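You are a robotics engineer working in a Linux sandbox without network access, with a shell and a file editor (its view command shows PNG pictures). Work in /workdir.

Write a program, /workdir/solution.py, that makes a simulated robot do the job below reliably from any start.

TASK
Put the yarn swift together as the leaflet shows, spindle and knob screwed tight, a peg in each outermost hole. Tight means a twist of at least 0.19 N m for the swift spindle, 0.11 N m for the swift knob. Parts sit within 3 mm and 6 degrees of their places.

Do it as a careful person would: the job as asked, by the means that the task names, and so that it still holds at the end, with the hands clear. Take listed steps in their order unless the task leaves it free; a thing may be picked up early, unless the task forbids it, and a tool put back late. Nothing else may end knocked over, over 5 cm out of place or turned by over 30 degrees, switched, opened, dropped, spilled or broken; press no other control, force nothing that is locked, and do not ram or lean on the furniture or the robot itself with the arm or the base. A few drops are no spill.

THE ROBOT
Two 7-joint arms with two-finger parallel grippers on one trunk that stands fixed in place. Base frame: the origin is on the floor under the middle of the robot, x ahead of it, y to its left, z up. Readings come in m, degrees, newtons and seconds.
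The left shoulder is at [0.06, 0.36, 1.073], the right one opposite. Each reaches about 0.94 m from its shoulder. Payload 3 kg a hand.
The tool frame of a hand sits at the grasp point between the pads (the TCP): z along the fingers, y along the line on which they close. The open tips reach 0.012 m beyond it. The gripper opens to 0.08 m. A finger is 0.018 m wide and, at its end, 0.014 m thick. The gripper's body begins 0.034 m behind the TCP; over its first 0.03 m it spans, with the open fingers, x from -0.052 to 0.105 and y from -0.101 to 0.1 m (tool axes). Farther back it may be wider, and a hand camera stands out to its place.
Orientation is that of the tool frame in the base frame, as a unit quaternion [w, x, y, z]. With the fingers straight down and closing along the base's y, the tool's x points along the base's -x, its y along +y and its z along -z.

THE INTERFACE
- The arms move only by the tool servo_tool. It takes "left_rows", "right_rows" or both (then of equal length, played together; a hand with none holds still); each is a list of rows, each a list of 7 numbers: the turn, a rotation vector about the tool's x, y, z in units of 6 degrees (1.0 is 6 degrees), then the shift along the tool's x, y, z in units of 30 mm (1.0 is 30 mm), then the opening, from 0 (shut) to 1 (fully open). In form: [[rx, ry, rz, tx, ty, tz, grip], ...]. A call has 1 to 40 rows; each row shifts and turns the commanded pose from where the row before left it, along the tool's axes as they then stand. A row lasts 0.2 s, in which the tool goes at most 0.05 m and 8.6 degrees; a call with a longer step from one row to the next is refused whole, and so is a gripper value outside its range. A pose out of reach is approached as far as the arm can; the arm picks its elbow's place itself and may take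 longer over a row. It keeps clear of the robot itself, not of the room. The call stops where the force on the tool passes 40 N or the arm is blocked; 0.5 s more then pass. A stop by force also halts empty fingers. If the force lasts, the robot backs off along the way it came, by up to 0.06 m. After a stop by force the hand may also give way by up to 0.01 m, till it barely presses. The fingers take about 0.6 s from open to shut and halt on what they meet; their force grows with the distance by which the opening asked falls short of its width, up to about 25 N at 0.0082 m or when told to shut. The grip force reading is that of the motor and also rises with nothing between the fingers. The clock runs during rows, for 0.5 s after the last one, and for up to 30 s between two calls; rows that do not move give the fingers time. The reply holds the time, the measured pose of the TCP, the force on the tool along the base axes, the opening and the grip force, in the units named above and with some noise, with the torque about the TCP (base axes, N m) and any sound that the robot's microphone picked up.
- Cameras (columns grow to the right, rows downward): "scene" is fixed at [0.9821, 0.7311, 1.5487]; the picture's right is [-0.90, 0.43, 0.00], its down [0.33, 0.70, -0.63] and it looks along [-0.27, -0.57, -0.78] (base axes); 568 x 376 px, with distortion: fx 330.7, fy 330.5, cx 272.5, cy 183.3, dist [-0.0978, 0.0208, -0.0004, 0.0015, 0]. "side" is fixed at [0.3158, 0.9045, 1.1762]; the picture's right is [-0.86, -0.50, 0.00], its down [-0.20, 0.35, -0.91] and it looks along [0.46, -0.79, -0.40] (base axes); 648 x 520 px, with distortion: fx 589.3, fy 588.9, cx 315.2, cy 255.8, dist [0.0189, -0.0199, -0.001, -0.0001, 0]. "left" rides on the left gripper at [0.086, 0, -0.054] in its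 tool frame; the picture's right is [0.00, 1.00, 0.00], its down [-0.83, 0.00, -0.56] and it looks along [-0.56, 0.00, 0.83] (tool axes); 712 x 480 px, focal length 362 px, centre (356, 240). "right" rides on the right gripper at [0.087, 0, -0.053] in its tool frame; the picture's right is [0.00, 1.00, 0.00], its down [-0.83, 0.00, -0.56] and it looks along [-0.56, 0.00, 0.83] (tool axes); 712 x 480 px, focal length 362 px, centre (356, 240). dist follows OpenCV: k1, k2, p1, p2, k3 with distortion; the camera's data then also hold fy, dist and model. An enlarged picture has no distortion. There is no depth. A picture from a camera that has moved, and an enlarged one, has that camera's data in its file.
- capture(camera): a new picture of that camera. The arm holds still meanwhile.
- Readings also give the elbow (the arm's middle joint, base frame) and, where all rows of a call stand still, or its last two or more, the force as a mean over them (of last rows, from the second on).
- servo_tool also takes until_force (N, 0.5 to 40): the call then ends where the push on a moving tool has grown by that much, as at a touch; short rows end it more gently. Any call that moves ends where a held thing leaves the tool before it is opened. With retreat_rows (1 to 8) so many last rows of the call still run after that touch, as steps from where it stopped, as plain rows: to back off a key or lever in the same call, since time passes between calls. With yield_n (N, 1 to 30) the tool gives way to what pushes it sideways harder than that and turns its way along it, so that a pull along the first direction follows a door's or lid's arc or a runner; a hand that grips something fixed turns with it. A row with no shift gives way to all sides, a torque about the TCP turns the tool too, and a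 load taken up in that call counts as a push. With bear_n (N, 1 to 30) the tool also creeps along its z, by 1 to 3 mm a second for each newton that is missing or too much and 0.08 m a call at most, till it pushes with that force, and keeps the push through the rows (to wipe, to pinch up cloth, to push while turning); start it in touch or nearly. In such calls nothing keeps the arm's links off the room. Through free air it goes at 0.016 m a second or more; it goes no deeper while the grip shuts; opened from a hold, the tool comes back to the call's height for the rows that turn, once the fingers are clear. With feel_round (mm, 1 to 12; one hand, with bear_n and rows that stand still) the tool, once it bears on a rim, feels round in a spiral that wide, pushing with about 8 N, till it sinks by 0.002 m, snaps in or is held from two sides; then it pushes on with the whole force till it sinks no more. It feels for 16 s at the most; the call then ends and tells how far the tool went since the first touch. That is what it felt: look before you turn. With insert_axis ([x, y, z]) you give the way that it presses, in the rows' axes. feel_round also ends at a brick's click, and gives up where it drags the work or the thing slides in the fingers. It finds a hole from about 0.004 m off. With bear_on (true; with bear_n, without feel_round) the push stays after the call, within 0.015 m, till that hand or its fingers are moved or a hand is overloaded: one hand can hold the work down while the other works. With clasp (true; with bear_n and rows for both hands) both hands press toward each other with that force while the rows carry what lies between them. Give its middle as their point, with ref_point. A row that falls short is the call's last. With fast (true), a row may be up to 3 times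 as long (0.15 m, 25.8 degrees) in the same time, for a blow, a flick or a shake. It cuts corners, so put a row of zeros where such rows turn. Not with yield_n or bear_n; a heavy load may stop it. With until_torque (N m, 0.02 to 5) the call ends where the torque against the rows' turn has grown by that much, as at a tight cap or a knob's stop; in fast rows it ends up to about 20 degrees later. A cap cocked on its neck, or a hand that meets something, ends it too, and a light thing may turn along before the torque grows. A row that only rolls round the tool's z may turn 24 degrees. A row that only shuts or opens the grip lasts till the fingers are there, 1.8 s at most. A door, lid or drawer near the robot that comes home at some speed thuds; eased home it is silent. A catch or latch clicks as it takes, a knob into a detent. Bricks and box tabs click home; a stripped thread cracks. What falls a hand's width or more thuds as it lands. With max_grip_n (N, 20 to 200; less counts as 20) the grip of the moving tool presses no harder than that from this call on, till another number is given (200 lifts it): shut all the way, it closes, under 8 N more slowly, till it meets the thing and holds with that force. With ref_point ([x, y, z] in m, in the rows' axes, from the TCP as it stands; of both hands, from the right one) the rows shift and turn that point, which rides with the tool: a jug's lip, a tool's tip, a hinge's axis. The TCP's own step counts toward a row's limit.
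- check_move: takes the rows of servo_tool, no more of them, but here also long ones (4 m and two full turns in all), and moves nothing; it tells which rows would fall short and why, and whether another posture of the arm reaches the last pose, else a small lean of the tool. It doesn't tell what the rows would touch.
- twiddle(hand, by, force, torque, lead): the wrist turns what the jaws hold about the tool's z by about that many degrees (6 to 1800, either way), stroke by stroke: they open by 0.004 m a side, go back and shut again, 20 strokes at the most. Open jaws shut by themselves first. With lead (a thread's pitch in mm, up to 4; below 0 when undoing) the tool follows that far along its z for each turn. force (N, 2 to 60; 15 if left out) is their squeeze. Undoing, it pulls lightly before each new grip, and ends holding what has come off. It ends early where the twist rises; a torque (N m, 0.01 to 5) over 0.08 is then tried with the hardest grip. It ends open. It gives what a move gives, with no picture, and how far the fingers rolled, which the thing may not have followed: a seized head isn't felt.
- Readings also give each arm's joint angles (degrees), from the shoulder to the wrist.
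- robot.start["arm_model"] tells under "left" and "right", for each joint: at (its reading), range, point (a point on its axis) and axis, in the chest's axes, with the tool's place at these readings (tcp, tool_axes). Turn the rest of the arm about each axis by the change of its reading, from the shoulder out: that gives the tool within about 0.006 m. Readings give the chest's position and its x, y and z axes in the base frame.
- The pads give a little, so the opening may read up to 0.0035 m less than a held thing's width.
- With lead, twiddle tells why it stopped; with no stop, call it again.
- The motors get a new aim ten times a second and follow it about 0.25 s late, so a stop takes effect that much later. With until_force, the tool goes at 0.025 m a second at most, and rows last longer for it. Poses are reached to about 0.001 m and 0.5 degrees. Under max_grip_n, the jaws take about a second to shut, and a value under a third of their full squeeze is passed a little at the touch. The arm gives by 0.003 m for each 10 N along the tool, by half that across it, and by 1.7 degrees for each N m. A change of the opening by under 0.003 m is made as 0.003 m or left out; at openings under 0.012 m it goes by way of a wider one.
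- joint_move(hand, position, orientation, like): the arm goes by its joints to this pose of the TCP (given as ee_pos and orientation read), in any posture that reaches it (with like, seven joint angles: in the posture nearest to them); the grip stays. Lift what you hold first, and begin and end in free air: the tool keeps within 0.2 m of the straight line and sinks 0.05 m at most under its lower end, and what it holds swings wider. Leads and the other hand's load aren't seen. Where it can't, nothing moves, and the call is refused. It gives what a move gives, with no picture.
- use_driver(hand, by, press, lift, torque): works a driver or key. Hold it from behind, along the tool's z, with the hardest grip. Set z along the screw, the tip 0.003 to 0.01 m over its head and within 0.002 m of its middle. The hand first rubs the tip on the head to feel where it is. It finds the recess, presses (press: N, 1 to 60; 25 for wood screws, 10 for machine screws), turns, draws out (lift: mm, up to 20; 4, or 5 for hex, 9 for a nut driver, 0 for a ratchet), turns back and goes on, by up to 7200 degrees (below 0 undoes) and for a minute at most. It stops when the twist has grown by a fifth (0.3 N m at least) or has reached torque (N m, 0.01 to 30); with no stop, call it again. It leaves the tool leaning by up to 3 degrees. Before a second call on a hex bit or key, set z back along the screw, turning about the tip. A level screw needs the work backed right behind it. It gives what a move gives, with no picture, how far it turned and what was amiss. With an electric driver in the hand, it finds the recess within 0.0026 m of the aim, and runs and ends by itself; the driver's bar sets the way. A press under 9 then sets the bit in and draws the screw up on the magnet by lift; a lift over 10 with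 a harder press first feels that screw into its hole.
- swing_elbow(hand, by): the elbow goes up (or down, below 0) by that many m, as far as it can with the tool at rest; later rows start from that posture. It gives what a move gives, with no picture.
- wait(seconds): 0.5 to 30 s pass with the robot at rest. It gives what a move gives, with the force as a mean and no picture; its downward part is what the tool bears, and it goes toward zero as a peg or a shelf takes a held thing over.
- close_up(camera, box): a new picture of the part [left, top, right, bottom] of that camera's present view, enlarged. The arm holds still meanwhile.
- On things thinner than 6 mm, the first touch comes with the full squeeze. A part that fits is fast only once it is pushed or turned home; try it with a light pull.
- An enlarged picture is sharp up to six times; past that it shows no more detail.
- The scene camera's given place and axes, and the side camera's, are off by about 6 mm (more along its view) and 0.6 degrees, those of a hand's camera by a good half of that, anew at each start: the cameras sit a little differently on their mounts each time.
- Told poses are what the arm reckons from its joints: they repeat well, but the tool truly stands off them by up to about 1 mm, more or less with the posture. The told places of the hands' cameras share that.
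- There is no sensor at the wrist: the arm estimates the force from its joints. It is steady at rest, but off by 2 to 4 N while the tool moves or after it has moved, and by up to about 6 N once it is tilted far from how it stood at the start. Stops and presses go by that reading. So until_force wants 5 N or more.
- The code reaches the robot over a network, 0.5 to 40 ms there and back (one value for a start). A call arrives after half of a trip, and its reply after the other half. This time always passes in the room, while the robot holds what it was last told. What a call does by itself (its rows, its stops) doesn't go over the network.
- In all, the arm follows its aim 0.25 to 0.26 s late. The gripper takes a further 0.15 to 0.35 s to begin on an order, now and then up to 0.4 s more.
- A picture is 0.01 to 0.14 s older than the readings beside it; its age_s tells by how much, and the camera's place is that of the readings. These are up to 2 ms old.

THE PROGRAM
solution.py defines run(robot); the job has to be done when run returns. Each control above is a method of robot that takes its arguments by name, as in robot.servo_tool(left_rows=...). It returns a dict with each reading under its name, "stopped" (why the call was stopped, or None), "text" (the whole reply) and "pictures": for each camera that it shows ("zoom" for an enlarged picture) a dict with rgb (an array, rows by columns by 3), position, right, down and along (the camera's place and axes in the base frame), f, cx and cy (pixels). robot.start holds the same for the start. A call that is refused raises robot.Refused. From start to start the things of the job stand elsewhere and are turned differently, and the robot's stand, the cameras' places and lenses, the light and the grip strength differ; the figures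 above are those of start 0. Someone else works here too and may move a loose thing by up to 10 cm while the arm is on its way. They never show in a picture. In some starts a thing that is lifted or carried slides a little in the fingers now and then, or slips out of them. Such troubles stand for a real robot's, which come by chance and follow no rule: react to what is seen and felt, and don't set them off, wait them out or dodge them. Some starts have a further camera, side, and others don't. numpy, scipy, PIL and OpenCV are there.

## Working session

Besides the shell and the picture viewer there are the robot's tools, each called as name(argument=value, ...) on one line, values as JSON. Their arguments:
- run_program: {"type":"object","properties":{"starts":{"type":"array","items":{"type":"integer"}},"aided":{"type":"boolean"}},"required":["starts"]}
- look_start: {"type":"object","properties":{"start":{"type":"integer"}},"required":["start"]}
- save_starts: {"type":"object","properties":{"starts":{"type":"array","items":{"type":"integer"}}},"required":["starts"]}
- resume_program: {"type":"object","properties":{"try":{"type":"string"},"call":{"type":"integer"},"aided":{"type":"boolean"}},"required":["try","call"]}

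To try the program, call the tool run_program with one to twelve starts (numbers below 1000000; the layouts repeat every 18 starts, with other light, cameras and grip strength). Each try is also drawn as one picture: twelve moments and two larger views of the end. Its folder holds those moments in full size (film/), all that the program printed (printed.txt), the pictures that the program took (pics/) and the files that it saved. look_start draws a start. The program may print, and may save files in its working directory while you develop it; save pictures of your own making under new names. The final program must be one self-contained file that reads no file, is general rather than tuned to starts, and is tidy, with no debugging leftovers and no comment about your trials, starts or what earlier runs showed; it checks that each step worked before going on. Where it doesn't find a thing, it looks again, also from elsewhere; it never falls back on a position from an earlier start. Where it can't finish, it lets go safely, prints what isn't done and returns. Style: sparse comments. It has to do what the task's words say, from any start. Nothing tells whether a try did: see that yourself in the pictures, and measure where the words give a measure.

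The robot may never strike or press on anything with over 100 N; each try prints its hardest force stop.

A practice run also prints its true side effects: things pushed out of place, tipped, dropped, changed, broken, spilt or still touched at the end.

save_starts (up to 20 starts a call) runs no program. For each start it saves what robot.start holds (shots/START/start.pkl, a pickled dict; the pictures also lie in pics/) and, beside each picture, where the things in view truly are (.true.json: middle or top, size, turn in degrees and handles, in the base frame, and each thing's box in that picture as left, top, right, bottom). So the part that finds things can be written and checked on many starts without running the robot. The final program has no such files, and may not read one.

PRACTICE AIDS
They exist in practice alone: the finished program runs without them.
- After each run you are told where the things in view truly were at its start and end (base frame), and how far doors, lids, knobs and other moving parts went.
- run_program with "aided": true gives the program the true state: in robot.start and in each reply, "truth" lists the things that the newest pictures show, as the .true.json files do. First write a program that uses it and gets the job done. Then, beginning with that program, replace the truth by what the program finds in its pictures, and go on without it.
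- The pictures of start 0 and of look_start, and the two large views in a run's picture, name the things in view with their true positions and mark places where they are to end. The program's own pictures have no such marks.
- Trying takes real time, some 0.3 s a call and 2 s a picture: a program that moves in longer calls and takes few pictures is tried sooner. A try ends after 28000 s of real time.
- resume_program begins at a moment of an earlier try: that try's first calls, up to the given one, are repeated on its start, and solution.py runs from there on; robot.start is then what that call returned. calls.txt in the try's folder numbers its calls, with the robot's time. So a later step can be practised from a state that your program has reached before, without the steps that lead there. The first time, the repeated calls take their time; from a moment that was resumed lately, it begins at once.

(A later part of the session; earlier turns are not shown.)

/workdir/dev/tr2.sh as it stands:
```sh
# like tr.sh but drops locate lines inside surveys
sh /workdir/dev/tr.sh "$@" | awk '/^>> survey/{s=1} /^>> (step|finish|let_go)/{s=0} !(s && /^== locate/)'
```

resume_program(try="034_start48", call=683, aided=true)

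```text
start 48: the program ran to its end; ended at 2507 s after 723 calls; force stops 0; side effects: none; picture: runs/038_start48/film.png
truly, at the start (base frame, m): cross foot middle [0.828, -0.003, 0.74], turned 88.0 degrees; spacer ring middle [0.626, 0.22, 0.739], turned -93.0 degrees; lower arm middle [0.755, 0.418, 0.738], turned 0.0 degrees; upper arm middle [0.755, 0.493, 0.738], turned 0.0 degrees; yarn peg middle [0.695, -0.162, 0.774], turned -90.0 degrees; yarn peg middle [0.755, -0.162, 0.774], turned -90.0 degrees; yarn peg middle [0.815, -0.162, 0.774], turned -90.0 degrees; yarn peg middle [0.875, -0.162, 0.774], turned -90.0 degrees; swift spindle middle [0.591, -0.143, 0.74], turned 31.0 degrees; swift knob middle [0.587, -0.069, 0.74], turned -89.0 degrees; swift base middle [0.755, 0.168, 0.74], turned -90.0 degrees; swift board middle [0.755, 0.168, 0.73], turned -90.0 degrees
truly, at the end (base frame, m): cross foot middle [0.752, 0.172, 0.74], turned -1.0 degrees; spacer ring middle [0.752, 0.172, 0.775], turned 78.0 degrees; lower arm middle [0.753, 0.172, 0.794], turned 88.0 degrees; upper arm middle [0.753, 0.172, 0.794], turned 179.0 degrees; yarn peg middle [0.759, 0.332, 0.835], turned 89.0 degrees; yarn peg middle [0.909, 0.165, 0.834], turned 162.0 degrees; yarn peg middle [0.746, 0.012, 0.835], turned 70.0 degrees; yarn peg middle [0.589, 0.175, 0.836], turned -16.0 degrees; swift spindle middle [0.753, 0.172, 0.773], turned 31.0 degrees; swift knob middle [0.753, 0.172, 0.815], turned -34.0 degrees; napkin middle [0.854, 0.655, 0.739], its own corners [[0.776, 0.746, 0.725], [0.782, 0.582, 0.725], [0.928, 0.57, 0.736], [0.922, 0.715, 0.725]], 35% lying open; white bin middle [0.852, 0.655, 0.74], turned -90.0 degrees
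truly, parts that move: shipping carton back bottom flap turns from 90 (shut) to 0 (open) degrees: 0 at the start, 0 to 0 on the way, 0 at the end; shipping carton right bottom flap turns from 90 (shut) to 0 (open) degrees: -0 at the start, -0 to -0 on the way, -0 at the end
before [0, 8, 0, 0]
trouble the fingers did not close on the part
after [0, 0, 0, 0] 220s spin-1.1 0
before [0, 8, 0, 7]
trouble the fingers did not close on the part
trouble the left hand did not get where it was to go
after [0, 0, 0, 0] 290s spin-1.6 0
before [0, 6, 0, 6]
after [0, 0, 0, 0] 131s spin-1.9 0
before [0, 8, 0, 0]
after [0, 0, 0, 0] 90s spin-2.4 0
before [0, 8, 0, 6]
trouble the rotor is not in line with the feet
trouble the rotor is not in line with the feet
trouble the rotor is not in line with the feet
after [0, 8, 0, 6] 333s spin179.5 0
calls 723 pics 131 sim 2506.6 real 2793 cpu 647
```

```bash
cd /workdir; sh dev/tr2.sh 038_start48 | grep -v calibrate | cut -c1-200 | head -150; cat dev/tr.sh
```

```text
>> survey [2 t0] 
== refit base[750.7 173.2 740.7] h88.8 l0.3 spin-1.3 20 10 -> 0.7553
== refit base[750.7 173.2 740.7] h88.8 l0.3 spin-1.3 -> 0.753
>> finish [21 t1131.8] 
>> survey [21 t1131.8] 
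== refit base[750.7 173.2 740.7] h88.7 l0.2 err[-1.3 1.2 0.7] spin-1.4 20 10 -> 0.765
== refit base[750.7 173.2 740.7] h88.7 l0.2 err[-1.3 1.2 0.7] spin-1.4 -> 0.7644
== plumb peg[759.8 332.7 835.3] h177.5 l0.7 err[-2.2 0.7 0.3] 1.5 -> 0.9366
== plumb peg[914.9 164.4 834.7] h-112.8 l7.9 err[-1.1 1.4 0.7] 1.5 -> 0.9243
== plumb peg[743.2 12.8 835.2] h157.0 l0.2 err[-0.8 0.8 0.2] 1.5 -> 0.9531
== plumb peg[591.5 177.9 836.3] h66.3 l1.3 err[-1.5 0.9 0.3] 1.5 -> 0.9124
>> straighten [40 t1164.1] peg[914.9 164.4 834.7] h-112.8 l7.9 err[-1.1 1.4 0.7]
== plumb peg[916. 162.2 832.8] h-112.6 l9.6 err[-0. -0.8 -1.2] 4 -> 0.948
!! straighten: the fingers did not close on the part
!! finish: the fingers did not close on the part
>> let_go [48 t1181.4] 
>> survey [50 t1183.8] 
== refit base[750.7 173.2 740.7] h88.7 l0.1 spin-1.5 20 10 -> 0.7753
== refit base[750.7 173.2 740.7] h88.7 l0.1 spin-1.5 -> 0.7751
>> finish [67 t1209.0] 
>> survey [67 t1209.0] 
== refit base[750.8 173. 740.8] h88.7 l0.1 spin-1.6 20 10 -> 0.7731
== refit base[750.8 173. 740.8] h88.7 l0.1 spin-1.6 -> 0.774
== plumb peg[760.3 332.1 835.6] h177.3 l0.6 err[-1.7 0.1 0.6] 1.5 -> 0.9663
== plumb peg[911.1 165.6 833.3] h-112.7 l0.0 err[-4.9 2.6 -0.7] 1.5 -> 0
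== plumb peg[743.2 12.6 835.5] h156.7 l0.1 err[-0.8 0.6 0.5] 1.5 -> 0.9503
== plumb peg[591.6 177.8 836.7] h66.1 l1.1 err[-1.4 0.8 0.7] 1.5 -> 0.9395
>> straighten [87 t1242.8] peg[911.1 165.6 833.3] h-112.7 l0.0 err[-4.9 2.6 -0.7]
== plumb peg[915.1 162.4 832.6] h-112.8 l8.0 err[-0.9 -0.6 -1.4] 4 -> 0.9759
>> survey [98 t1269.1] 
== refit base[750.7 173. 740.8] h88.8 l0.2 spin-1.5 20 10 -> 0.791
== refit base[750.7 173. 740.8] h88.8 l0.2 spin-1.5 -> 0.7906
== plumb peg[759.1 332.1 835.5] h177.5 l0.7 err[-1.9 0.1 0.5] 1.5 -> 0.9013
== plumb peg[914.8 167.9 832.9] h-112.3 l6.2 err[-1.2 -0.1 -1.1] 1.5 -> 0.9119
== plumb peg[743.4 12.7 835.8] h156.9 l0.2 err[-0.6 0.7 0.8] 1.5 -> 0.8952
== plumb peg[591.5 178.6 837.5] h66.3 l0.4 err[-1.5 0.6 1.5] 1.5 -> 0.8988
>> straighten [116 t1300.3] peg[914.8 167.9 832.9] h-112.3 l6.2 err[-1.2 -0.1 -1.1]
== plumb peg[916. 168.6 833.3] h-112.2 l7.4 err[0. 0.6 -0.7] 4 -> 0.9496
>> survey [128 t1325.7] 
== refit base[750.8 173.1 740.7] h88.7 l0.1 err[-1.2 1.1 0.7] spin-1.1 20 10 -> 0.8038
== refit base[750.8 173.1 740.7] h88.7 l0.2 err[-1.2 1.1 0.7] spin-1.1 -> 0.8026
== plumb peg[758.8 332.6 835.8] h177.8 l0.1 err[-2.2 0.6 0.8] 1.5 -> 0.9468
== plumb peg[912.7 168.5 833.6] h-112.2 l0.2 err[-0.3 2.5 -0.4] 1.5 -> 0.8288
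== plumb peg[744.1 12.6 835.6] h157.2 l0.2 err[-0.9 0.6 0.6] 1.5 -> 0.9747
== plumb peg[591.6 176.9 836.9] h66.6 l0.4 err[-1.4 -0.1 0.9] 1.5 -> 0.9636
== plumb peg[759.2 331.8 835. ] h177.8 l0.4 err[-1.8 -0.2 0. ] 4 -> 0.973
== plumb peg[912.3 166.6 833.1] h-112.2 l0.6 err[-0.7 -0.4 -0.9] 4 -> 0.9627
== plumb peg[744.4 11.6 834.8] h157.2 l0.4 err[0.4 -0.4 -0.2] 4 -> 0.9749
== plumb peg[591.3 179.3 836.3] h66.6 l0.3 err[-1.7 0.3 0.3] 4 -> 0.7921
>> finish [191 t1427.6] 
>> survey [191 t1427.6] 
== refit base[750.6 173.3 740.7] h88.7 l0.1 spin-1.5 20 10 -> 0.8065
== refit base[750.6 173.3 740.7] h88.7 l0.1 spin-1.5 -> 0.8065
== plumb peg[759.3 332. 835.1] h177.4 l0.7 err[-1.7 -0. 0.1] 1.5 -> 0.8904
== plumb peg[916.4 160.3 832.5] h-112.8 l10.4 err[0.4 1.3 -1.5] 1.5 -> 0.9845
== plumb peg[743.6 12.6 835.2] h156.9 l0.4 err[-0.4 0.6 0.2] 1.5 -> 0.9872
== plumb peg[594.9 178. 836.5] h66.1 l6.6 err[-1.1 1. 0.5] 1.5 -> 0.9618
>> straighten [208 t1452.6] peg[916.4 160.3 832.5] h-112.8 l10.4 err[0.4 1.3 -1.5]
== plumb peg[916.1 158.3 832.3] h-112.6 l9.1 err[0.1 -0.7 -1.7] 4 -> 0.9256
!! straighten: the fingers did not close on the part
!! finish: the fingers did not close on the part
>> let_go [216 t1471.5] 
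>> survey [218 t1474.2] 
== refit base[750.8 173. 740.8] h88.7 l0.1 spin-1.5 20 10 -> 0.8473
== refit base[750.8 173. 740.8] h88.7 l0.1 spin-1.5 -> 0.8465
>> finish [236 t1500.7] 
>> survey [236 t1500.7] 
== refit base[750.6 172.8 740.9] h88.8 l0.2 spin-1.6 20 10 -> 0.8322
== refit base[750.6 172.8 740.9] h88.8 l0.2 spin-1.6 -> 0.8335
== plumb peg[758.8 331.8 835.4] h177.4 l0.9 err[-2.2 -0.2 0.4] 1.5 -> 0.9063
== plumb peg[914.2 159.2 832.8] h-112.6 l6.4 err[-1.8 0.2 -1.2] 1.5 -> 0.9545
== plumb peg[743.3 12.8 835.7] h156.8 l0.2 err[-0.7 0.8 0.7] 1.5 -> 0.9622
== plumb peg[595. 177.5 837.4] h66.1 l7.1 err[-2. 0.5 1.4] 1.5 -> 0.9069
>> straighten [255 t1532.4] peg[914.2 159.2 832.8] h-112.6 l6.4 err[-1.8 0.2 -1.2]
== plumb peg[914.7 159. 832.1] h-112.7 l8.4 err[-1.3 0. -1.9] 4 -> 0.9564
>> straighten [267 t1559.6] peg[595. 177.5 837.4] h66.1 l7.1 err[-2. 1.5 1.4]
!! straighten: the left hand did not get where it was to go
!! finish: the left hand did not get where it was to go
>> let_go [272 t1571.0] 
>> survey [272 t1571.0] 
== refit base[750.8 173. 740.7] h88.7 l0.2 err[-1.2 1. 0.7] spin-1.5 20 10 -> 0.8413
== refit base[750.8 173. 740.7] h88.7 l0.2 err[-1.2 1. 0.7] spin-1.5 -> 0.8424
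>> finish [289 t1595.8] 
>> survey [289 t1595.8] 
== refit base[750.7 173.4 740.5] h88.7 l0.2 spin-1.5 20 10 -> 0.8506
== refit base[750.7 173.4 740.5] h88.7 l0.2 spin-1.5 -> 0.8507
== plumb peg[759.2 332.2 835.4] h177.4 l0.2 err[-1.8 0.2 0.4] 1.5 -> 0.9823
== plumb peg[917.5 162. 832. ] h-112.4 l9.4 err[0.5 0. -2. ] 1.5 -> 0.9854
== plumb peg[743.6 12.9 835.7] h156.9 l0.3 err[-0.4 0.9 0.7] 1.5 -> 0.9654
== plumb peg[595.2 176.9 836.8] h66.0 l8.2 err[-1.8 0.9 0.8] 1.5 -> 0.9617
>> straighten [307 t1626.9] peg[917.5 162. 832. ] h-112.4 l9.4 err[0.5 0. -2. ]
== plumb peg[918.1 162.5 833.2] h-112.4 l5.7 err[1.1 0.5 -0.8] 4 -> 0.884
>> straighten [319 t1651.0] peg[595.2 176.9 836.8] h66.0 l8.2 err[-1.8 -0.1 0.8]
== plumb peg[596.1 177. 836.5] h66.1 l7.7 err[-0.9 0. 0.5] 4 -> 0.92
>> survey [332 t1672.6] 
== refit base[751.3 172.8 740.9] h88.7 l0.1 spin-1.6 20 10 -> 0.8274
== refit base[751.3 172.8 740.9] h88.7 l0.1 spin-1.6 -> 0.8272
== plumb peg[759.8 331.9 835.8] h177.2 l0.6 err[-1.2 -0.1 0.8] 1.5 -> 0.9592
== plumb peg[915.4 163.6 833.4] h-112.5 l0.0 err[2.4 1.6 -0.6] 1.5 -> 0
== plumb peg[744. 12.7 835.8] h156.7 l0.2 err[-1. 0.7 0.8] 1.5 -> 0.9806
== plumb peg[592.6 180.7 836.9] h66.1 l0.8 err[-1.4 -0.3 0.9] 1.5 -> 0.9541
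>> straighten [350 t1703.1] peg[915.4 163.6 833.4] h-112.5 l0.0 err[2.4 1.6 -0.6]
== plumb peg[913.8 162.4 832.8] h-112.5 l2.6 err[0.8 0.4 -1.2] 4 -> 0.9337
== plumb peg[761.1 331.7 835.1] h177.2 l0.8 err[0.1 -0.3 0.1] 4 -> 0.7915
== plumb peg[913.4 162.2 832.3] h-112.5 l1.5 err[0.4 -0.8 -1.7] 4 -> 0.9471
== plumb peg[745.9 11.7 835. ] h156.7 l0.5 err[-0.1 -0.3 0. ] 4 -> 0.9753
== plumb peg[592.2 181.8 836.3] h66.1 l0.2 err[-1.8 -0.2 0.3] 4 -> 0.8685
>> finish [399 t1783.6] 
>> survey [399 t1783.6] 
== refit base[751.3 172.7 741. ] h88.8 l0.3 spin-1.5 20 10 -> 0.7483
== refit base[751.3 172.7 741. ] h88.8 l0.3 spin-1.5 -> 0.749
== refit base[751.3 172.7 741. ] h88.8 l0.3 spin-1.5 20 10 -> 0.7477
== refit base[751.3 172.7 740.9] h88.8 l0.3 spin-1.5 -> 0.7476
== refit base[751.3 172.7 741. ] h88.8 l0.3 spin-1.5 20 10 -> 0.7488
== refit base[751.3 172.7 741. ] h88.8 l0.3 spin-1.5 -> 0.7483
== refit base[751.3 172.6 741.1] h88.8 l0.2 spin18.3 20 10 -> 0.3936
== refit base[751.3 172.6 741.1] h88.8 l0.2 spin18.2 -> 0.3931
== refit base[751.3 172.7 741. ] h88.8 l0.3 spin12.1 20 10 -> 0.423
== refit base[751.3 172.7 741.1] h88.8 l0.2 spin-0.8 -> 0.6663
== refit base[751.3 172.6 741.1] h88.8 l0.2 spin18.3 20 10 -> 0.3963
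== refit base[751.3 172.6 741.1] h88.8 l0.2 spin18.1 -> 0.3947
== refit base[751.1 173.2 741.1] h88.6 l0.3 spin-21.4 20 10 -> 0.4044
== refit base[751.1 173.2 741.1] h88.6 l0.3 spin-21.3 -> 0.4033
== refit base[751.1 173.2 741.1] h88.6 l0.4 spin-21.2 20 10 -> 0.4063
== refit base[751.1 173.2 741.1] h88.6 l0.3 spin-21.0 -> 0.4016
== refit base[751.1 173.2 741.1] h88.6 l0.3 spin-21.4 20 10 -> 0.4049
== refit base[751.1 173.2 741.1] h88.6 l0.3 spin-21.2 -> 0.401
== refit base[751.1 172.8 741.3] h88.7 l0.3 spin38.1 20 10 -> 0.3455
== refit base[751.1 172.8 741.3] h88.7 l0.3 spin38.0 -> 0.3451
== refit base[751.2 172.9 741.2] h88.7 l0.4 spin38.2 20 10 -> 0.3437
== refit base[751.1 172.8 741.3] h88.7 l0.3 spin38.0 -> 0.3452
== refit base[751.1 172.8 741.3] h88.7 l0.3 spin38.0 20 10 -> 0.3443
== refit base[751.1 172.8 741.3] h88.7 l0.3 spin38.1 -> 0.3464
== refit base[751.1 172.9 741.2] h88.7 l0.3 spin-41.5 20 10 -> 0.343
== refit base[751.1 172.9 741.2] h88.7 l0.3 spin-41.5 -> 0.3396
== refit base[751.2 173. 741.1] h88.8 l0.3 spin-41.4 20 10 -> 0.343
== refit base[751.1 173. 741.2] h88.7 l0.3 spin-41.5 -> 0.342
== refit base[751.1 172.9 741.2] h88.7 l0.3 spin-41.6 20 10 -> 0.3411
== refit base[751.1 172.9 741.2] h88.7 l0.3 spin-41.5 -> 0.3401
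== refit base[751. 173. 741.2] h88.6 l0.3 spin58.5 20 10 -> 0.3603
== refit base[751. 173.1 741.2] h88.6 l0.3 spin58.6 -> 0.3568
== refit base[751.1 173.1 741.1] h88.7 l0.5 spin59.4 20 10 -> 0.3606
== refit base[751. 173.1 741.2] h88.6 l0.3 spin59.3 -> 0.3611
== refit base[751. 173. 741.2] h88.6 l0.3 spin58.5 20 10 -> 0.3558
== refit base[751. 173.1 741.2] h88.6 l0.3 spin58.6 -> 0.3597
== refit base[751.3 172.5 741.1] h88.8 l0.2 spin-62.0 20 10 -> 0.3496
== refit base[751.3 172.5 741.1] h88.8 l0.2 spin-62.2 -> 0.3478
== refit base[751.3 172.6 741.1] h88.8 l0.3 spin-60.9 20 10 -> 0.3531
== refit base[751.3 172.5 741.1] h88.8 l0.2 spin-60.9 -> 0.3491
== refit base[751.3 172.6 741.1] h88.8 l0.2 spin-62.0 20 10 -> 0.3525
# usage: tr.sh RUN [from-call] [to-call] [v]
awk -v a=${2:-0} -v b=${3:-99999} -v v=${4:-0} '/^   [0-9]+ /{n=$1} n>=a && n<=b { if ($0 ~ /^   [0-9]+ /) { if (v || $0 ~ /stopped|went|crack|thud|click/) print } else print }' /workdir/runs/$1/trace.txt | grep -v "^== find\|^== calibrate\|^== hindrance" | sed -E 's/ +/ /g; s/\[ /[/g; s/^== (refit_load|misfit) base\[[^]]*\] h[^ ]* l[^ ]* (err\[[^]]*\] )?spin[^ ]*/== \1/; s/ cpu[0-9.]*//; s/servo_t //; s/stopped in row ([0-9]+) \((left|right) hand\): the force on the tool changed by as much as was asked.*/FORCE@\1/' | cut -c1-${W:-170}
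```

```bash
cd /workdir; W=260 sh dev/tr.sh 038_start48 40 50 1;  W=260 sh dev/tr.sh 038_start48 87 99 1; W=260 sh dev/tr.sh 038_start48 116 128 1;  W=260 sh dev/tr.sh 038_start48 266 273 1; sh dev/tr2.sh 038_start48 560 | grep -v "calibrate\|== refit" | cut -c1-200 | head -70
```

```text
 40 capture camera=right pic#11
== refit base[750.7 173.2 740.7] h88.7 l0.2 err[-1.3 1.2 0.7] spin-1.4 20 10 -> 0.765
== refit base[750.7 173.2 740.7] h88.7 l0.2 err[-1.3 1.2 0.7] spin-1.4 -> 0.7644
== plumb peg[759.8 332.7 835.3] h177.5 l0.7 err[-2.2 0.7 0.3] 1.5 -> 0.9366
== plumb peg[914.9 164.4 834.7] h-112.8 l7.9 err[-1.1 1.4 0.7] 1.5 -> 0.9243
== plumb peg[743.2 12.8 835.2] h157.0 l0.2 err[-0.8 0.8 0.2] 1.5 -> 0.9531
== plumb peg[591.5 177.9 836.3] h66.3 l1.3 err[-1.5 0.9 0.3] 1.5 -> 0.9124
>> straighten [40 t1164.1] peg[914.9 164.4 834.7] h-112.8 l7.9 err[-1.1 1.4 0.7]
 41 R14 p[630.8,-560.4,1028.4] F[1.5,0.0,-0.3] M[0.16,0.23,0.03] w80.0/0.1 q[-38,12,20,110,-5,58,-16] t1171.4 | 
 42 L15 p[908.8,166.6,910.7] F[-3.0,2.2,0.1] M[0.04,-0.25,-0.02] w33.8/0.1 q[20,61,-13,58,20,32,-12] t1175.7 | 
 43 L1 p[908.8,166.9,910.9] F[-3.0,2.3,0.2] M[0.04,-0.24,-0.02] w33.8/0.1 q[20,61,-13,58,20,32,-12] t1176.5 | 
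 44 capture camera=left pic#12
== plumb peg[916. 162.2 832.8] h-112.6 l9.6 err[-0. -0.8 -1.2] 4 -> 0.948
 45 L2 p[917.3,160.8,887.2] F[-2.9,3.2,-1.0] M[-0.19,-0.42,-0.26] w33.8/0.1 q[18,78,-17,27,15,53,-4] t1177.7 | left hand out of reach,approached as far as the arm can: row 2 (row 2: the arm is stretched; short by 0.005 m and 2.0 degrees)
 46 L7 p[915.9,161.9,878.7] F[-2.3,0.6,0.0] M[0.08,-0.22,-0.08] w33.8/0.2 q[17,76,-11,32,8,50,-3] t1178.9 until_force=8 | left hand out of reach,approached as far as the arm can: row 3 (row 3: the arm is stretched; short by 0.004 m and 0.0 degrees)
 47 L7 p[914.4,160.6,871.5] F[-1.4,0.8,0.4] M[0.06,-0.1,-0.13] w33.8/0.1 q[16,76,-8,32,5,50,-2] t1180.0 until_force=8 | left hand out of reach,approached as far as the arm can: row 3 (row 3: the arm is stretched; short by 0.005 m and 0.0 degrees)
 48 L2 p[914.4,160.8,871.9] F[-1.7,1.2,0.9] M[0.05,-0.11,-0.16] w18.8/22.9 q[16,76,-9,32,5,50,-2] t1181.4 | 
!! straighten: the fingers did not close on the part
!! finish: the fingers did not close on the part
>> let_go [48 t1181.4] 
 49 L2 p[914.4,160.9,871.9] F[-1.7,1.2,0.9] M[0.04,-0.12,-0.15] w30.8/0.1 q[16,76,-8,32,5,50,-2] t1182.5 | 
 50 L4 p[914.6,161.0,926.5] F[-2.4,2.5,-1.6] M[-0.13,-0.32,-0.21] w30.8/0.1 q[17,71,-8,34,5,53,-3] t1183.8 | 
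>> survey [50 t1183.8] 
 87 capture camera=right pic#20
== refit base[750.8 173. 740.8] h88.7 l0.1 spin-1.6 20 10 -> 0.7731
== refit base[750.8 173. 740.8] h88.7 l0.1 spin-1.6 -> 0.774
== plumb peg[760.3 332.1 835.6] h177.3 l0.6 err[-1.7 0.1 0.6] 1.5 -> 0.9663
== plumb peg[911.1 165.6 833.3] h-112.7 l0.0 err[-4.9 2.6 -0.7] 1.5 -> 0
== plumb peg[743.2 12.6 835.5] h156.7 l0.1 err[-0.8 0.6 0.5] 1.5 -> 0.9503
== plumb peg[591.6 177.8 836.7] h66.1 l1.1 err[-1.4 0.8 0.7] 1.5 -> 0.9395
>> straighten [87 t1242.8] peg[911.1 165.6 833.3] h-112.7 l0.0 err[-4.9 2.6 -0.7]
 88 R14 p[630.5,-560.4,1027.5] F[1.0,0.9,1.0] M[-0.13,0.17,0.02] w80.0/0.1 q[-38,12,20,110,-5,58,-16] t1250.5 | 
 89 L31 p[910.7,164.6,911.0] F[-2.4,2.1,-0.8] M[-0.01,-0.24,-0.13] w34.0/0.1 q[3,62,17,57,-21,33,-173] t1257.8 | 
 90 L1 p[910.8,164.9,911.2] F[-2.1,2.3,-0.6] M[-0.03,-0.21,-0.15] w34.0/0.0 q[3,62,17,57,-21,33,-173] t1258.6 | 
 91 capture camera=left pic#21
== plumb peg[915.1 162.4 832.6] h-112.8 l8.0 err[-0.9 -0.6 -1.4] 4 -> 0.9759
 92 L2 p[917.0,161.4,882.6] F[-3.1,0.6,-0.4] M[0.03,-0.33,0.0] w34.0/0.1 q[9,77,16,30,-20,51,-177] t1260.3 | 
 93 L6 p[916.0,160.4,867.7] F[-2.4,1.3,0.2] M[0.04,-0.29,0.01] w34.0/0.1 q[12,78,5,29,-8,50,-180] t1261.8 until_force=8 | left hand out of reach,approached as far as the arm can: row 5 (row 5: the arm is stretched; short by 0.004 m and 0.0 degrees)
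 94 L4 p[914.6,160.9,852.8] F[-1.6,0.2,-0.4] M[0.11,-0.21,0.02] w34.0/0.0 q[12,79,3,30,-6,49,-180] t1263.3 until_force=8 | 
 95 L2 p[914.7,160.9,852.5] F[-1.9,0.3,-0.4] M[0.11,-0.24,0.0] w13.1/23.0 q[12,79,3,30,-6,49,-180] t1264.8 | 
 96 L5 p[912.6,165.9,853.3] F[-2.9,0.7,0.1] M[0.02,-0.04,-0.1] w13.1/23.1 q[13,68,0,54,3,29,-184] t1266.4 | 
 97 L2 p[912.6,165.5,853.3] F[-3.1,0.8,0.4] M[0.0,-0.26,-0.08] w34.0/0.0 q[13,68,0,53,3,29,-184] t1267.7 | 
 98 L4 p[913.0,165.5,908.2] F[-1.1,2.8,-1.3] M[-0.08,-0.13,-0.24] w34.0/0.2 q[12,62,0,56,2,32,-184] t1269.1 | 
>> survey [98 t1269.1] 
 99 L31 p[609.9,329.5,1059.9] F[0.0,2.6,0.4] M[-0.14,-0.11,0.02] w80.0/0.0 q[40,4,-38,115,3,66,1] t1276.6 | 
 116 capture camera=right pic#25
== refit base[750.7 173. 740.8] h88.8 l0.2 spin-1.5 20 10 -> 0.791
== refit base[750.7 173. 740.8] h88.8 l0.2 spin-1.5 -> 0.7906
== plumb peg[759.1 332.1 835.5] h177.5 l0.7 err[-1.9 0.1 0.5] 1.5 -> 0.9013
== plumb peg[914.8 167.9 832.9] h-112.3 l6.2 err[-1.2 -0.1 -1.1] 1.5 -> 0.9119
== plumb peg[743.4 12.7 835.8] h156.9 l0.2 err[-0.6 0.7 0.8] 1.5 -> 0.8952
== plumb peg[591.5 178.6 837.5] h66.3 l0.4 err[-1.5 0.6 1.5] 1.5 -> 0.8988
>> straighten [116 t1300.3] peg[914.8 167.9 832.9] h-112.3 l6.2 err[-1.2 -0.1 -1.1]
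 117 swing_e R0 p[730.5,-189.2,1019.8] F[0.5,1.7,-0.1] M[-0.15,0.12,0.03] w80.0/0.0 q[-7,31,27,86,-14,67,-68] t1306.1 hand=right by=0.2 | right hand out of reach,approached as far as the arm can: row 1
 118 R14 p[628.5,-560.8,1030.0] F[0.9,-0.9,-1.9] M[0.1,0.12,0.03] w80.0/0.0 q[-25,12,6,110,-1,59,-18] t1309.5 | 
 119 L15 p[911.2,166.9,908.6] F[-2.1,1.2,-2.4] M[0.02,-0.35,-0.12] w34.0/0.0 q[27,64,-20,55,-29,36,73] t1314.4 | 
 120 L1 p[911.8,165.5,908.4] F[-2.9,1.9,-1.7] M[-0.07,-0.35,-0.22] w34.0/0.1 q[27,65,-20,55,-29,36,73] t1315.9 | 
 121 capture camera=left pic#26
== plumb peg[916. 168.6 833.3] h-112.2 l7.4 err[0. 0.6 -0.7] 4 -> 0.9496
 122 L2 p[917.8,170.6,883.6] F[-3.2,1.8,-1.2] M[-0.06,-0.22,-0.2] w34.0/0.0 q[22,71,-13,44,-23,43,64] t1317.2 | 
 123 L6 p[918.4,169.7,860.3] F[-3.1,2.5,-0.2] M[-0.07,-0.16,-0.22] w34.0/0.0 q[21,75,-13,39,-22,43,64] t1318.9 until_force=8 | 
 124 L2 p[918.3,169.6,853.2] F[-1.4,2.6,2.2] M[-0.15,0.12,-0.15] w34.0/0.1 q[21,76,-13,39,-22,42,64] t1319.9 until_force=8 | 
 125 L2 p[918.2,169.8,853.0] F[-2.0,2.3,1.5] M[-0.1,0.04,-0.15] w13.1/22.9 q[21,76,-13,39,-22,42,64] t1321.3 | 
 126 L4 p[911.8,166.1,855.1] F[-3.7,5.2,-2.0] M[-0.12,-0.35,-0.52] w13.1/23.1 q[26,71,-21,51,-29,34,75] t1322.8 | 
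 127 L2 p[911.8,166.2,854.9] F[-3.6,5.2,-1.8] M[-0.12,-0.34,-0.53] w34.2/0.0 q[26,71,-21,51,-29,34,75] t1324.3 | 
 128 L4 p[912.2,165.1,909.0] F[-4.7,3.0,-2.3] M[-0.06,-0.39,-0.34] w34.2/0.1 q[27,65,-20,54,-28,36,72] t1325.7 | 
>> survey [128 t1325.7] 
 266 L2 p[916.6,160.8,852.3] F[-2.0,0.4,-1.9] M[0.08,-0.24,-0.14] w34.4/0.1 q[12,93,11,6,-12,52,-182] t1558.4 | 
 267 L4 p[918.7,160.5,879.9] F[-2.3,2.0,-0.1] M[0.07,-0.18,-0.14] w34.4/0.1 q[11,91,26,6,-26,55,-181] t1559.6 | left hand out of reach,approached as far as the arm can: row 3 (row 3: joint 4 at its end (1 is at the shoulder); short by 0.014 m and 0.0 degrees)
>> straighten [267 t1559.6] peg[595. 177.5 837.4] h66.1 l7.1 err[-2. 1.5 1.4]
 268 swing_e L0 p[919.1,161.4,879.3] F[-1.9,1.9,1.0] M[0.13,-0.1,-0.05] w34.4/0.2 q[11,97,141,6,-142,60,-181] t1562.9 hand=left by=0.2 | left hand out of reach,approached as far as the arm can: row 1
 269 L30 p[920.3,160.9,903.1] F[-1.0,1.8,-0.2] M[0.11,-0.06,-0.06] w34.4/0.1 q[10,95,132,6,-132,61,-180] t1563.8 | left hand out of reach,approached as far as the arm can: row 2 (row 2: joint 4 at its end (1 is at the shoulder); short by 0.019 m and 7.0 degree
 270 L28 p[920.0,161.6,904.3] F[-1.0,1.3,-2.4] M[0.05,-0.2,-0.01] w34.4/0.1 q[10,94,127,6,-128,62,-179] t1564.6 | left hand out of reach,approached as far as the arm can: row 1 (row 1: joint 4 at its end (1 is at the shoulder); short by 0.017 m and 6.0 degrees
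 271 L5 p[919.1,162.3,978.5] F[-1.1,1.6,-0.3] M[-0.05,-0.12,-0.18] w34.4/0.0 q[10,88,124,7,-125,68,-179] t1566.1 | 
 272 joint_m L0 p[629.2,560.3,1028.8] F[0.1,0.3,-0.5] M[0.07,-0.1,-0.1] w34.4/0.2 q[-20,12,1,110,0,59,-20] t1571.0 hand=left position=[0.63,0.56,1.029] orientation=[0,0,1,0] like=[-20,12,0,110,0,60,-20] | 
!! straighten: the left hand did not get where it was to go
!! finish: the left hand did not get where it was to go
>> let_go [272 t1571.0] 
>> survey [272 t1571.0] 
 273 L7 p[651.0,369.6,1059.7] F[-0.4,0.9,-0.5] M[0.03,-0.02,-0.07] w79.8/0.0 q[-8,14,8,101,-2,75,1] t1573.7 | 
== plumb peg[914.9 160.8 831.9] h-113.3 l4.0 err[-1.1 -0.2 -2.1] 4 -> 0.9694
== plumb peg[742.5 11.4 834.9] h156.0 l0.5 err[-0.5 -0.6 -0.1] 4 -> 0.9837
== plumb peg[591.6 182.5 836.3] h65.5 l0.3 err[-1.4 0.5 0.3] 4 -> 0.7884
>> finish [599 t2140.1] 
>> shove [599 t2140.1] 2.352
>> survey [611 t2153.8] 
!! finish: the rotor is not in line with the feet
>> let_go [628 t2181.8] 
>> survey [628 t2181.8] 
>> finish [647 t2241.0] 
>> survey [647 t2241.0] 
!! finish: the rotor is not in line with the feet
>> let_go [666 t2299.4] 
>> survey [666 t2299.4] 
>> finish [684 t2357.5] 
>> survey [684 t2357.5] 
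!! finish: the rotor is not in line with the feet
>> let_go [702 t2414.3] 
>> survey [702 t2414.3] 
```

```bash
cd /workdir; sh dev/tr2.sh 038_start48 599 668 | cut -c1-200 | awk '/^== refit/{ if ($NF>0.55) print; next} {print}' | head -70
```

```text
>> finish [599 t2140.1] 
>> shove [599 t2140.1] 2.352
== refit base[751.1 171.9 739.7] h88.6 l0.6 err[-1.9 -0.1 -0.3] spin-2.4 5 3 -> 0.7357
== refit base[751.7 172.1 739.8] h89.0 l0.3 err[-1.3 0.1 -0.2] spin-1.4 8 8 -> 0.6083
== refit base[751.7 172.1 739.8] h89.0 l0.3 err[-1.3 0.1 -0.2] spin-1.4 18 8 -> 0.6072
>> survey [611 t2153.8] 
== refit base[751.3 173. 740.8] h88.8 l0.0 spin-0.9 20 10 -> 0.7129
== refit base[751.3 173. 740.8] h88.8 l0.1 spin-0.9 -> 0.7145
== refit base[751.3 173. 740.8] h88.8 l0.0 spin-0.9 20 10 -> 0.7111
== refit base[751.3 173. 740.8] h88.8 l0.1 spin-0.9 -> 0.7162
== refit base[751.3 173. 740.8] h88.8 l0.1 spin-0.9 20 10 -> 0.7134
== refit base[751.3 173. 740.8] h88.8 l0.1 spin-0.9 -> 0.7153
== refit base[751.3 173. 740.8] h88.8 l0.3 spin89.2 20 10 -> 0.7316
== refit base[751.3 173.1 740.8] h88.8 l0.3 spin89.2 -> 0.7307
== refit base[751.3 173. 740.8] h88.8 l0.3 spin89.2 20 10 -> 0.731
== refit base[751.3 173.1 740.8] h88.8 l0.3 spin89.2 -> 0.731
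== refit base[751.3 173. 740.8] h88.8 l0.3 spin89.2 20 10 -> 0.7303
== refit base[751.3 173.1 740.8] h88.8 l0.3 spin89.2 -> 0.7309
== refit base[751.3 173.1 740.8] h88.8 l0.4 spin-90.5 20 10 -> 0.7384
== refit base[751.3 173.1 740.8] h88.8 l0.3 spin-90.5 -> 0.7376
== refit base[751.3 173.1 740.8] h88.8 l0.4 spin-90.5 20 10 -> 0.7383
== refit base[751.3 173.1 740.8] h88.8 l0.3 spin-90.5 -> 0.7375
== refit base[751.3 173.1 740.8] h88.8 l0.4 spin-90.5 20 10 -> 0.738
== refit base[751.3 173.1 740.8] h88.8 l0.3 spin-90.5 -> 0.7366
!! finish: the rotor is not in line with the feet
>> let_go [628 t2181.8] 
>> survey [628 t2181.8] 
== refit base[751.4 173.2 740.6] h88.7 l0.2 err[-1.6 1.2 0.6] spin-90.6 20 10 -> 0.7301
== refit base[751.4 173.2 740.6] h88.7 l0.2 err[-1.6 1.2 0.6] spin-90.6 -> 0.728
== refit base[751.4 173.2 740.6] h88.7 l0.2 err[-1.6 1.2 0.6] spin-90.6 20 10 -> 0.7301
== refit base[751.4 173.2 740.6] h88.7 l0.2 err[-1.6 1.2 0.6] spin-90.6 -> 0.726
== refit base[751.4 173.2 740.6] h88.7 l0.2 err[-1.6 1.2 0.6] spin-90.6 20 10 -> 0.7306
== refit base[751.4 173.2 740.6] h88.7 l0.2 err[-1.6 1.2 0.6] spin-90.6 -> 0.7284
== refit base[751.4 173.1 740.6] h88.7 l0.1 err[-1.6 1.1 0.6] spin-90.6 -> 0.7274
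== refit base[751.4 173.2 740.6] h88.7 l0.3 err[-1.6 1.2 0.6] spin-0.4 20 10 -> 0.7203
== refit base[751.4 173.2 740.6] h88.7 l0.2 err[-1.6 1.2 0.6] spin-0.4 -> 0.7202
== refit base[751.4 173.2 740.6] h88.7 l0.3 err[-1.6 1.2 0.6] spin-0.4 20 10 -> 0.7175
== refit base[751.4 173.2 740.6] h88.7 l0.2 err[-1.6 1.2 0.6] spin-0.4 -> 0.721
== refit base[751.4 173.2 740.6] h88.7 l0.2 err[-1.6 1.2 0.6] spin-0.4 20 10 -> 0.7169
== refit base[751.4 173.2 740.6] h88.7 l0.2 err[-1.6 1.2 0.6] spin-0.4 -> 0.7209
== refit base[751.4 173.2 740.6] h88.7 l0.3 err[-1.6 1.2 0.6] spin179.5 20 10 -> 0.7306
== refit base[751.4 173.2 740.6] h88.7 l0.3 err[-1.6 1.2 0.6] spin179.5 -> 0.733
== refit base[751.4 173.1 740.6] h88.7 l0.1 err[-1.6 1.1 0.6] spin179.5 20 10 -> 0.7333
== refit base[751.4 173.2 740.6] h88.7 l0.3 err[-1.6 1.2 0.6] spin179.5 -> 0.7339
== refit base[751.4 173.2 740.6] h88.7 l0.3 err[-1.6 1.2 0.6] spin179.5 20 10 -> 0.7318
== refit base[751.4 173.2 740.6] h88.7 l0.3 err[-1.6 1.2 0.6] spin179.5 -> 0.7328
>> finish [647 t2241.0] 
>> survey [647 t2241.0] 
== refit base[751.2 173.3 740.6] h88.7 l0.2 spin179.6 20 10 -> 0.7389
== refit base[751.2 173.3 740.6] h88.7 l0.3 spin179.6 -> 0.736
== refit base[751.2 173.3 740.6] h88.7 l0.3 spin179.6 20 10 -> 0.7377
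== refit base[751.2 173.3 740.6] h88.7 l0.3 spin179.6 -> 0.7373
== refit base[751.2 173.3 740.6] h88.7 l0.2 spin179.6 20 10 -> 0.7378
== refit base[751.2 173.3 740.6] h88.7 l0.3 spin179.6 -> 0.7374
== refit base[751.2 173.3 740.6] h88.7 l0.3 spin-90.1 20 10 -> 0.7409
== refit base[751.2 173.3 740.6] h88.7 l0.3 spin-90.1 -> 0.7393
== refit base[751.2 173.3 740.6] h88.7 l0.3 spin-90.1 20 10 -> 0.7403
== refit base[751.2 173.3 740.6] h88.7 l0.2 spin-90.1 -> 0.74
== refit base[751.2 173.3 740.6] h88.7 l0.3 spin-90.1 20 10 -> 0.7387
== refit base[751.2 173.3 740.6] h88.7 l0.3 spin-90.1 -> 0.7388
== refit base[751.2 173.2 740.7] h88.7 l0.2 spin89.4 20 10 -> 0.7347
== refit base[751.2 173.2 740.6] h88.7 l0.2 spin89.4 -> 0.7361
== refit base[751.2 173.2 740.6] h88.7 l0.2 spin89.4 20 10 -> 0.7345
== refit base[751.2 173.2 740.6] h88.7 l0.2 spin89.4 -> 0.7367
== refit base[751.2 173.2 740.7] h88.7 l0.2 spin89.4 20 10 -> 0.7354
== refit base[751.2 173.2 740.6] h88.7 l0.2 spin89.4 -> 0.7369
!! finish: the rotor is not in line with the feet
>> let_go [666 t2299.4] 
>> survey [666 t2299.4] 
```

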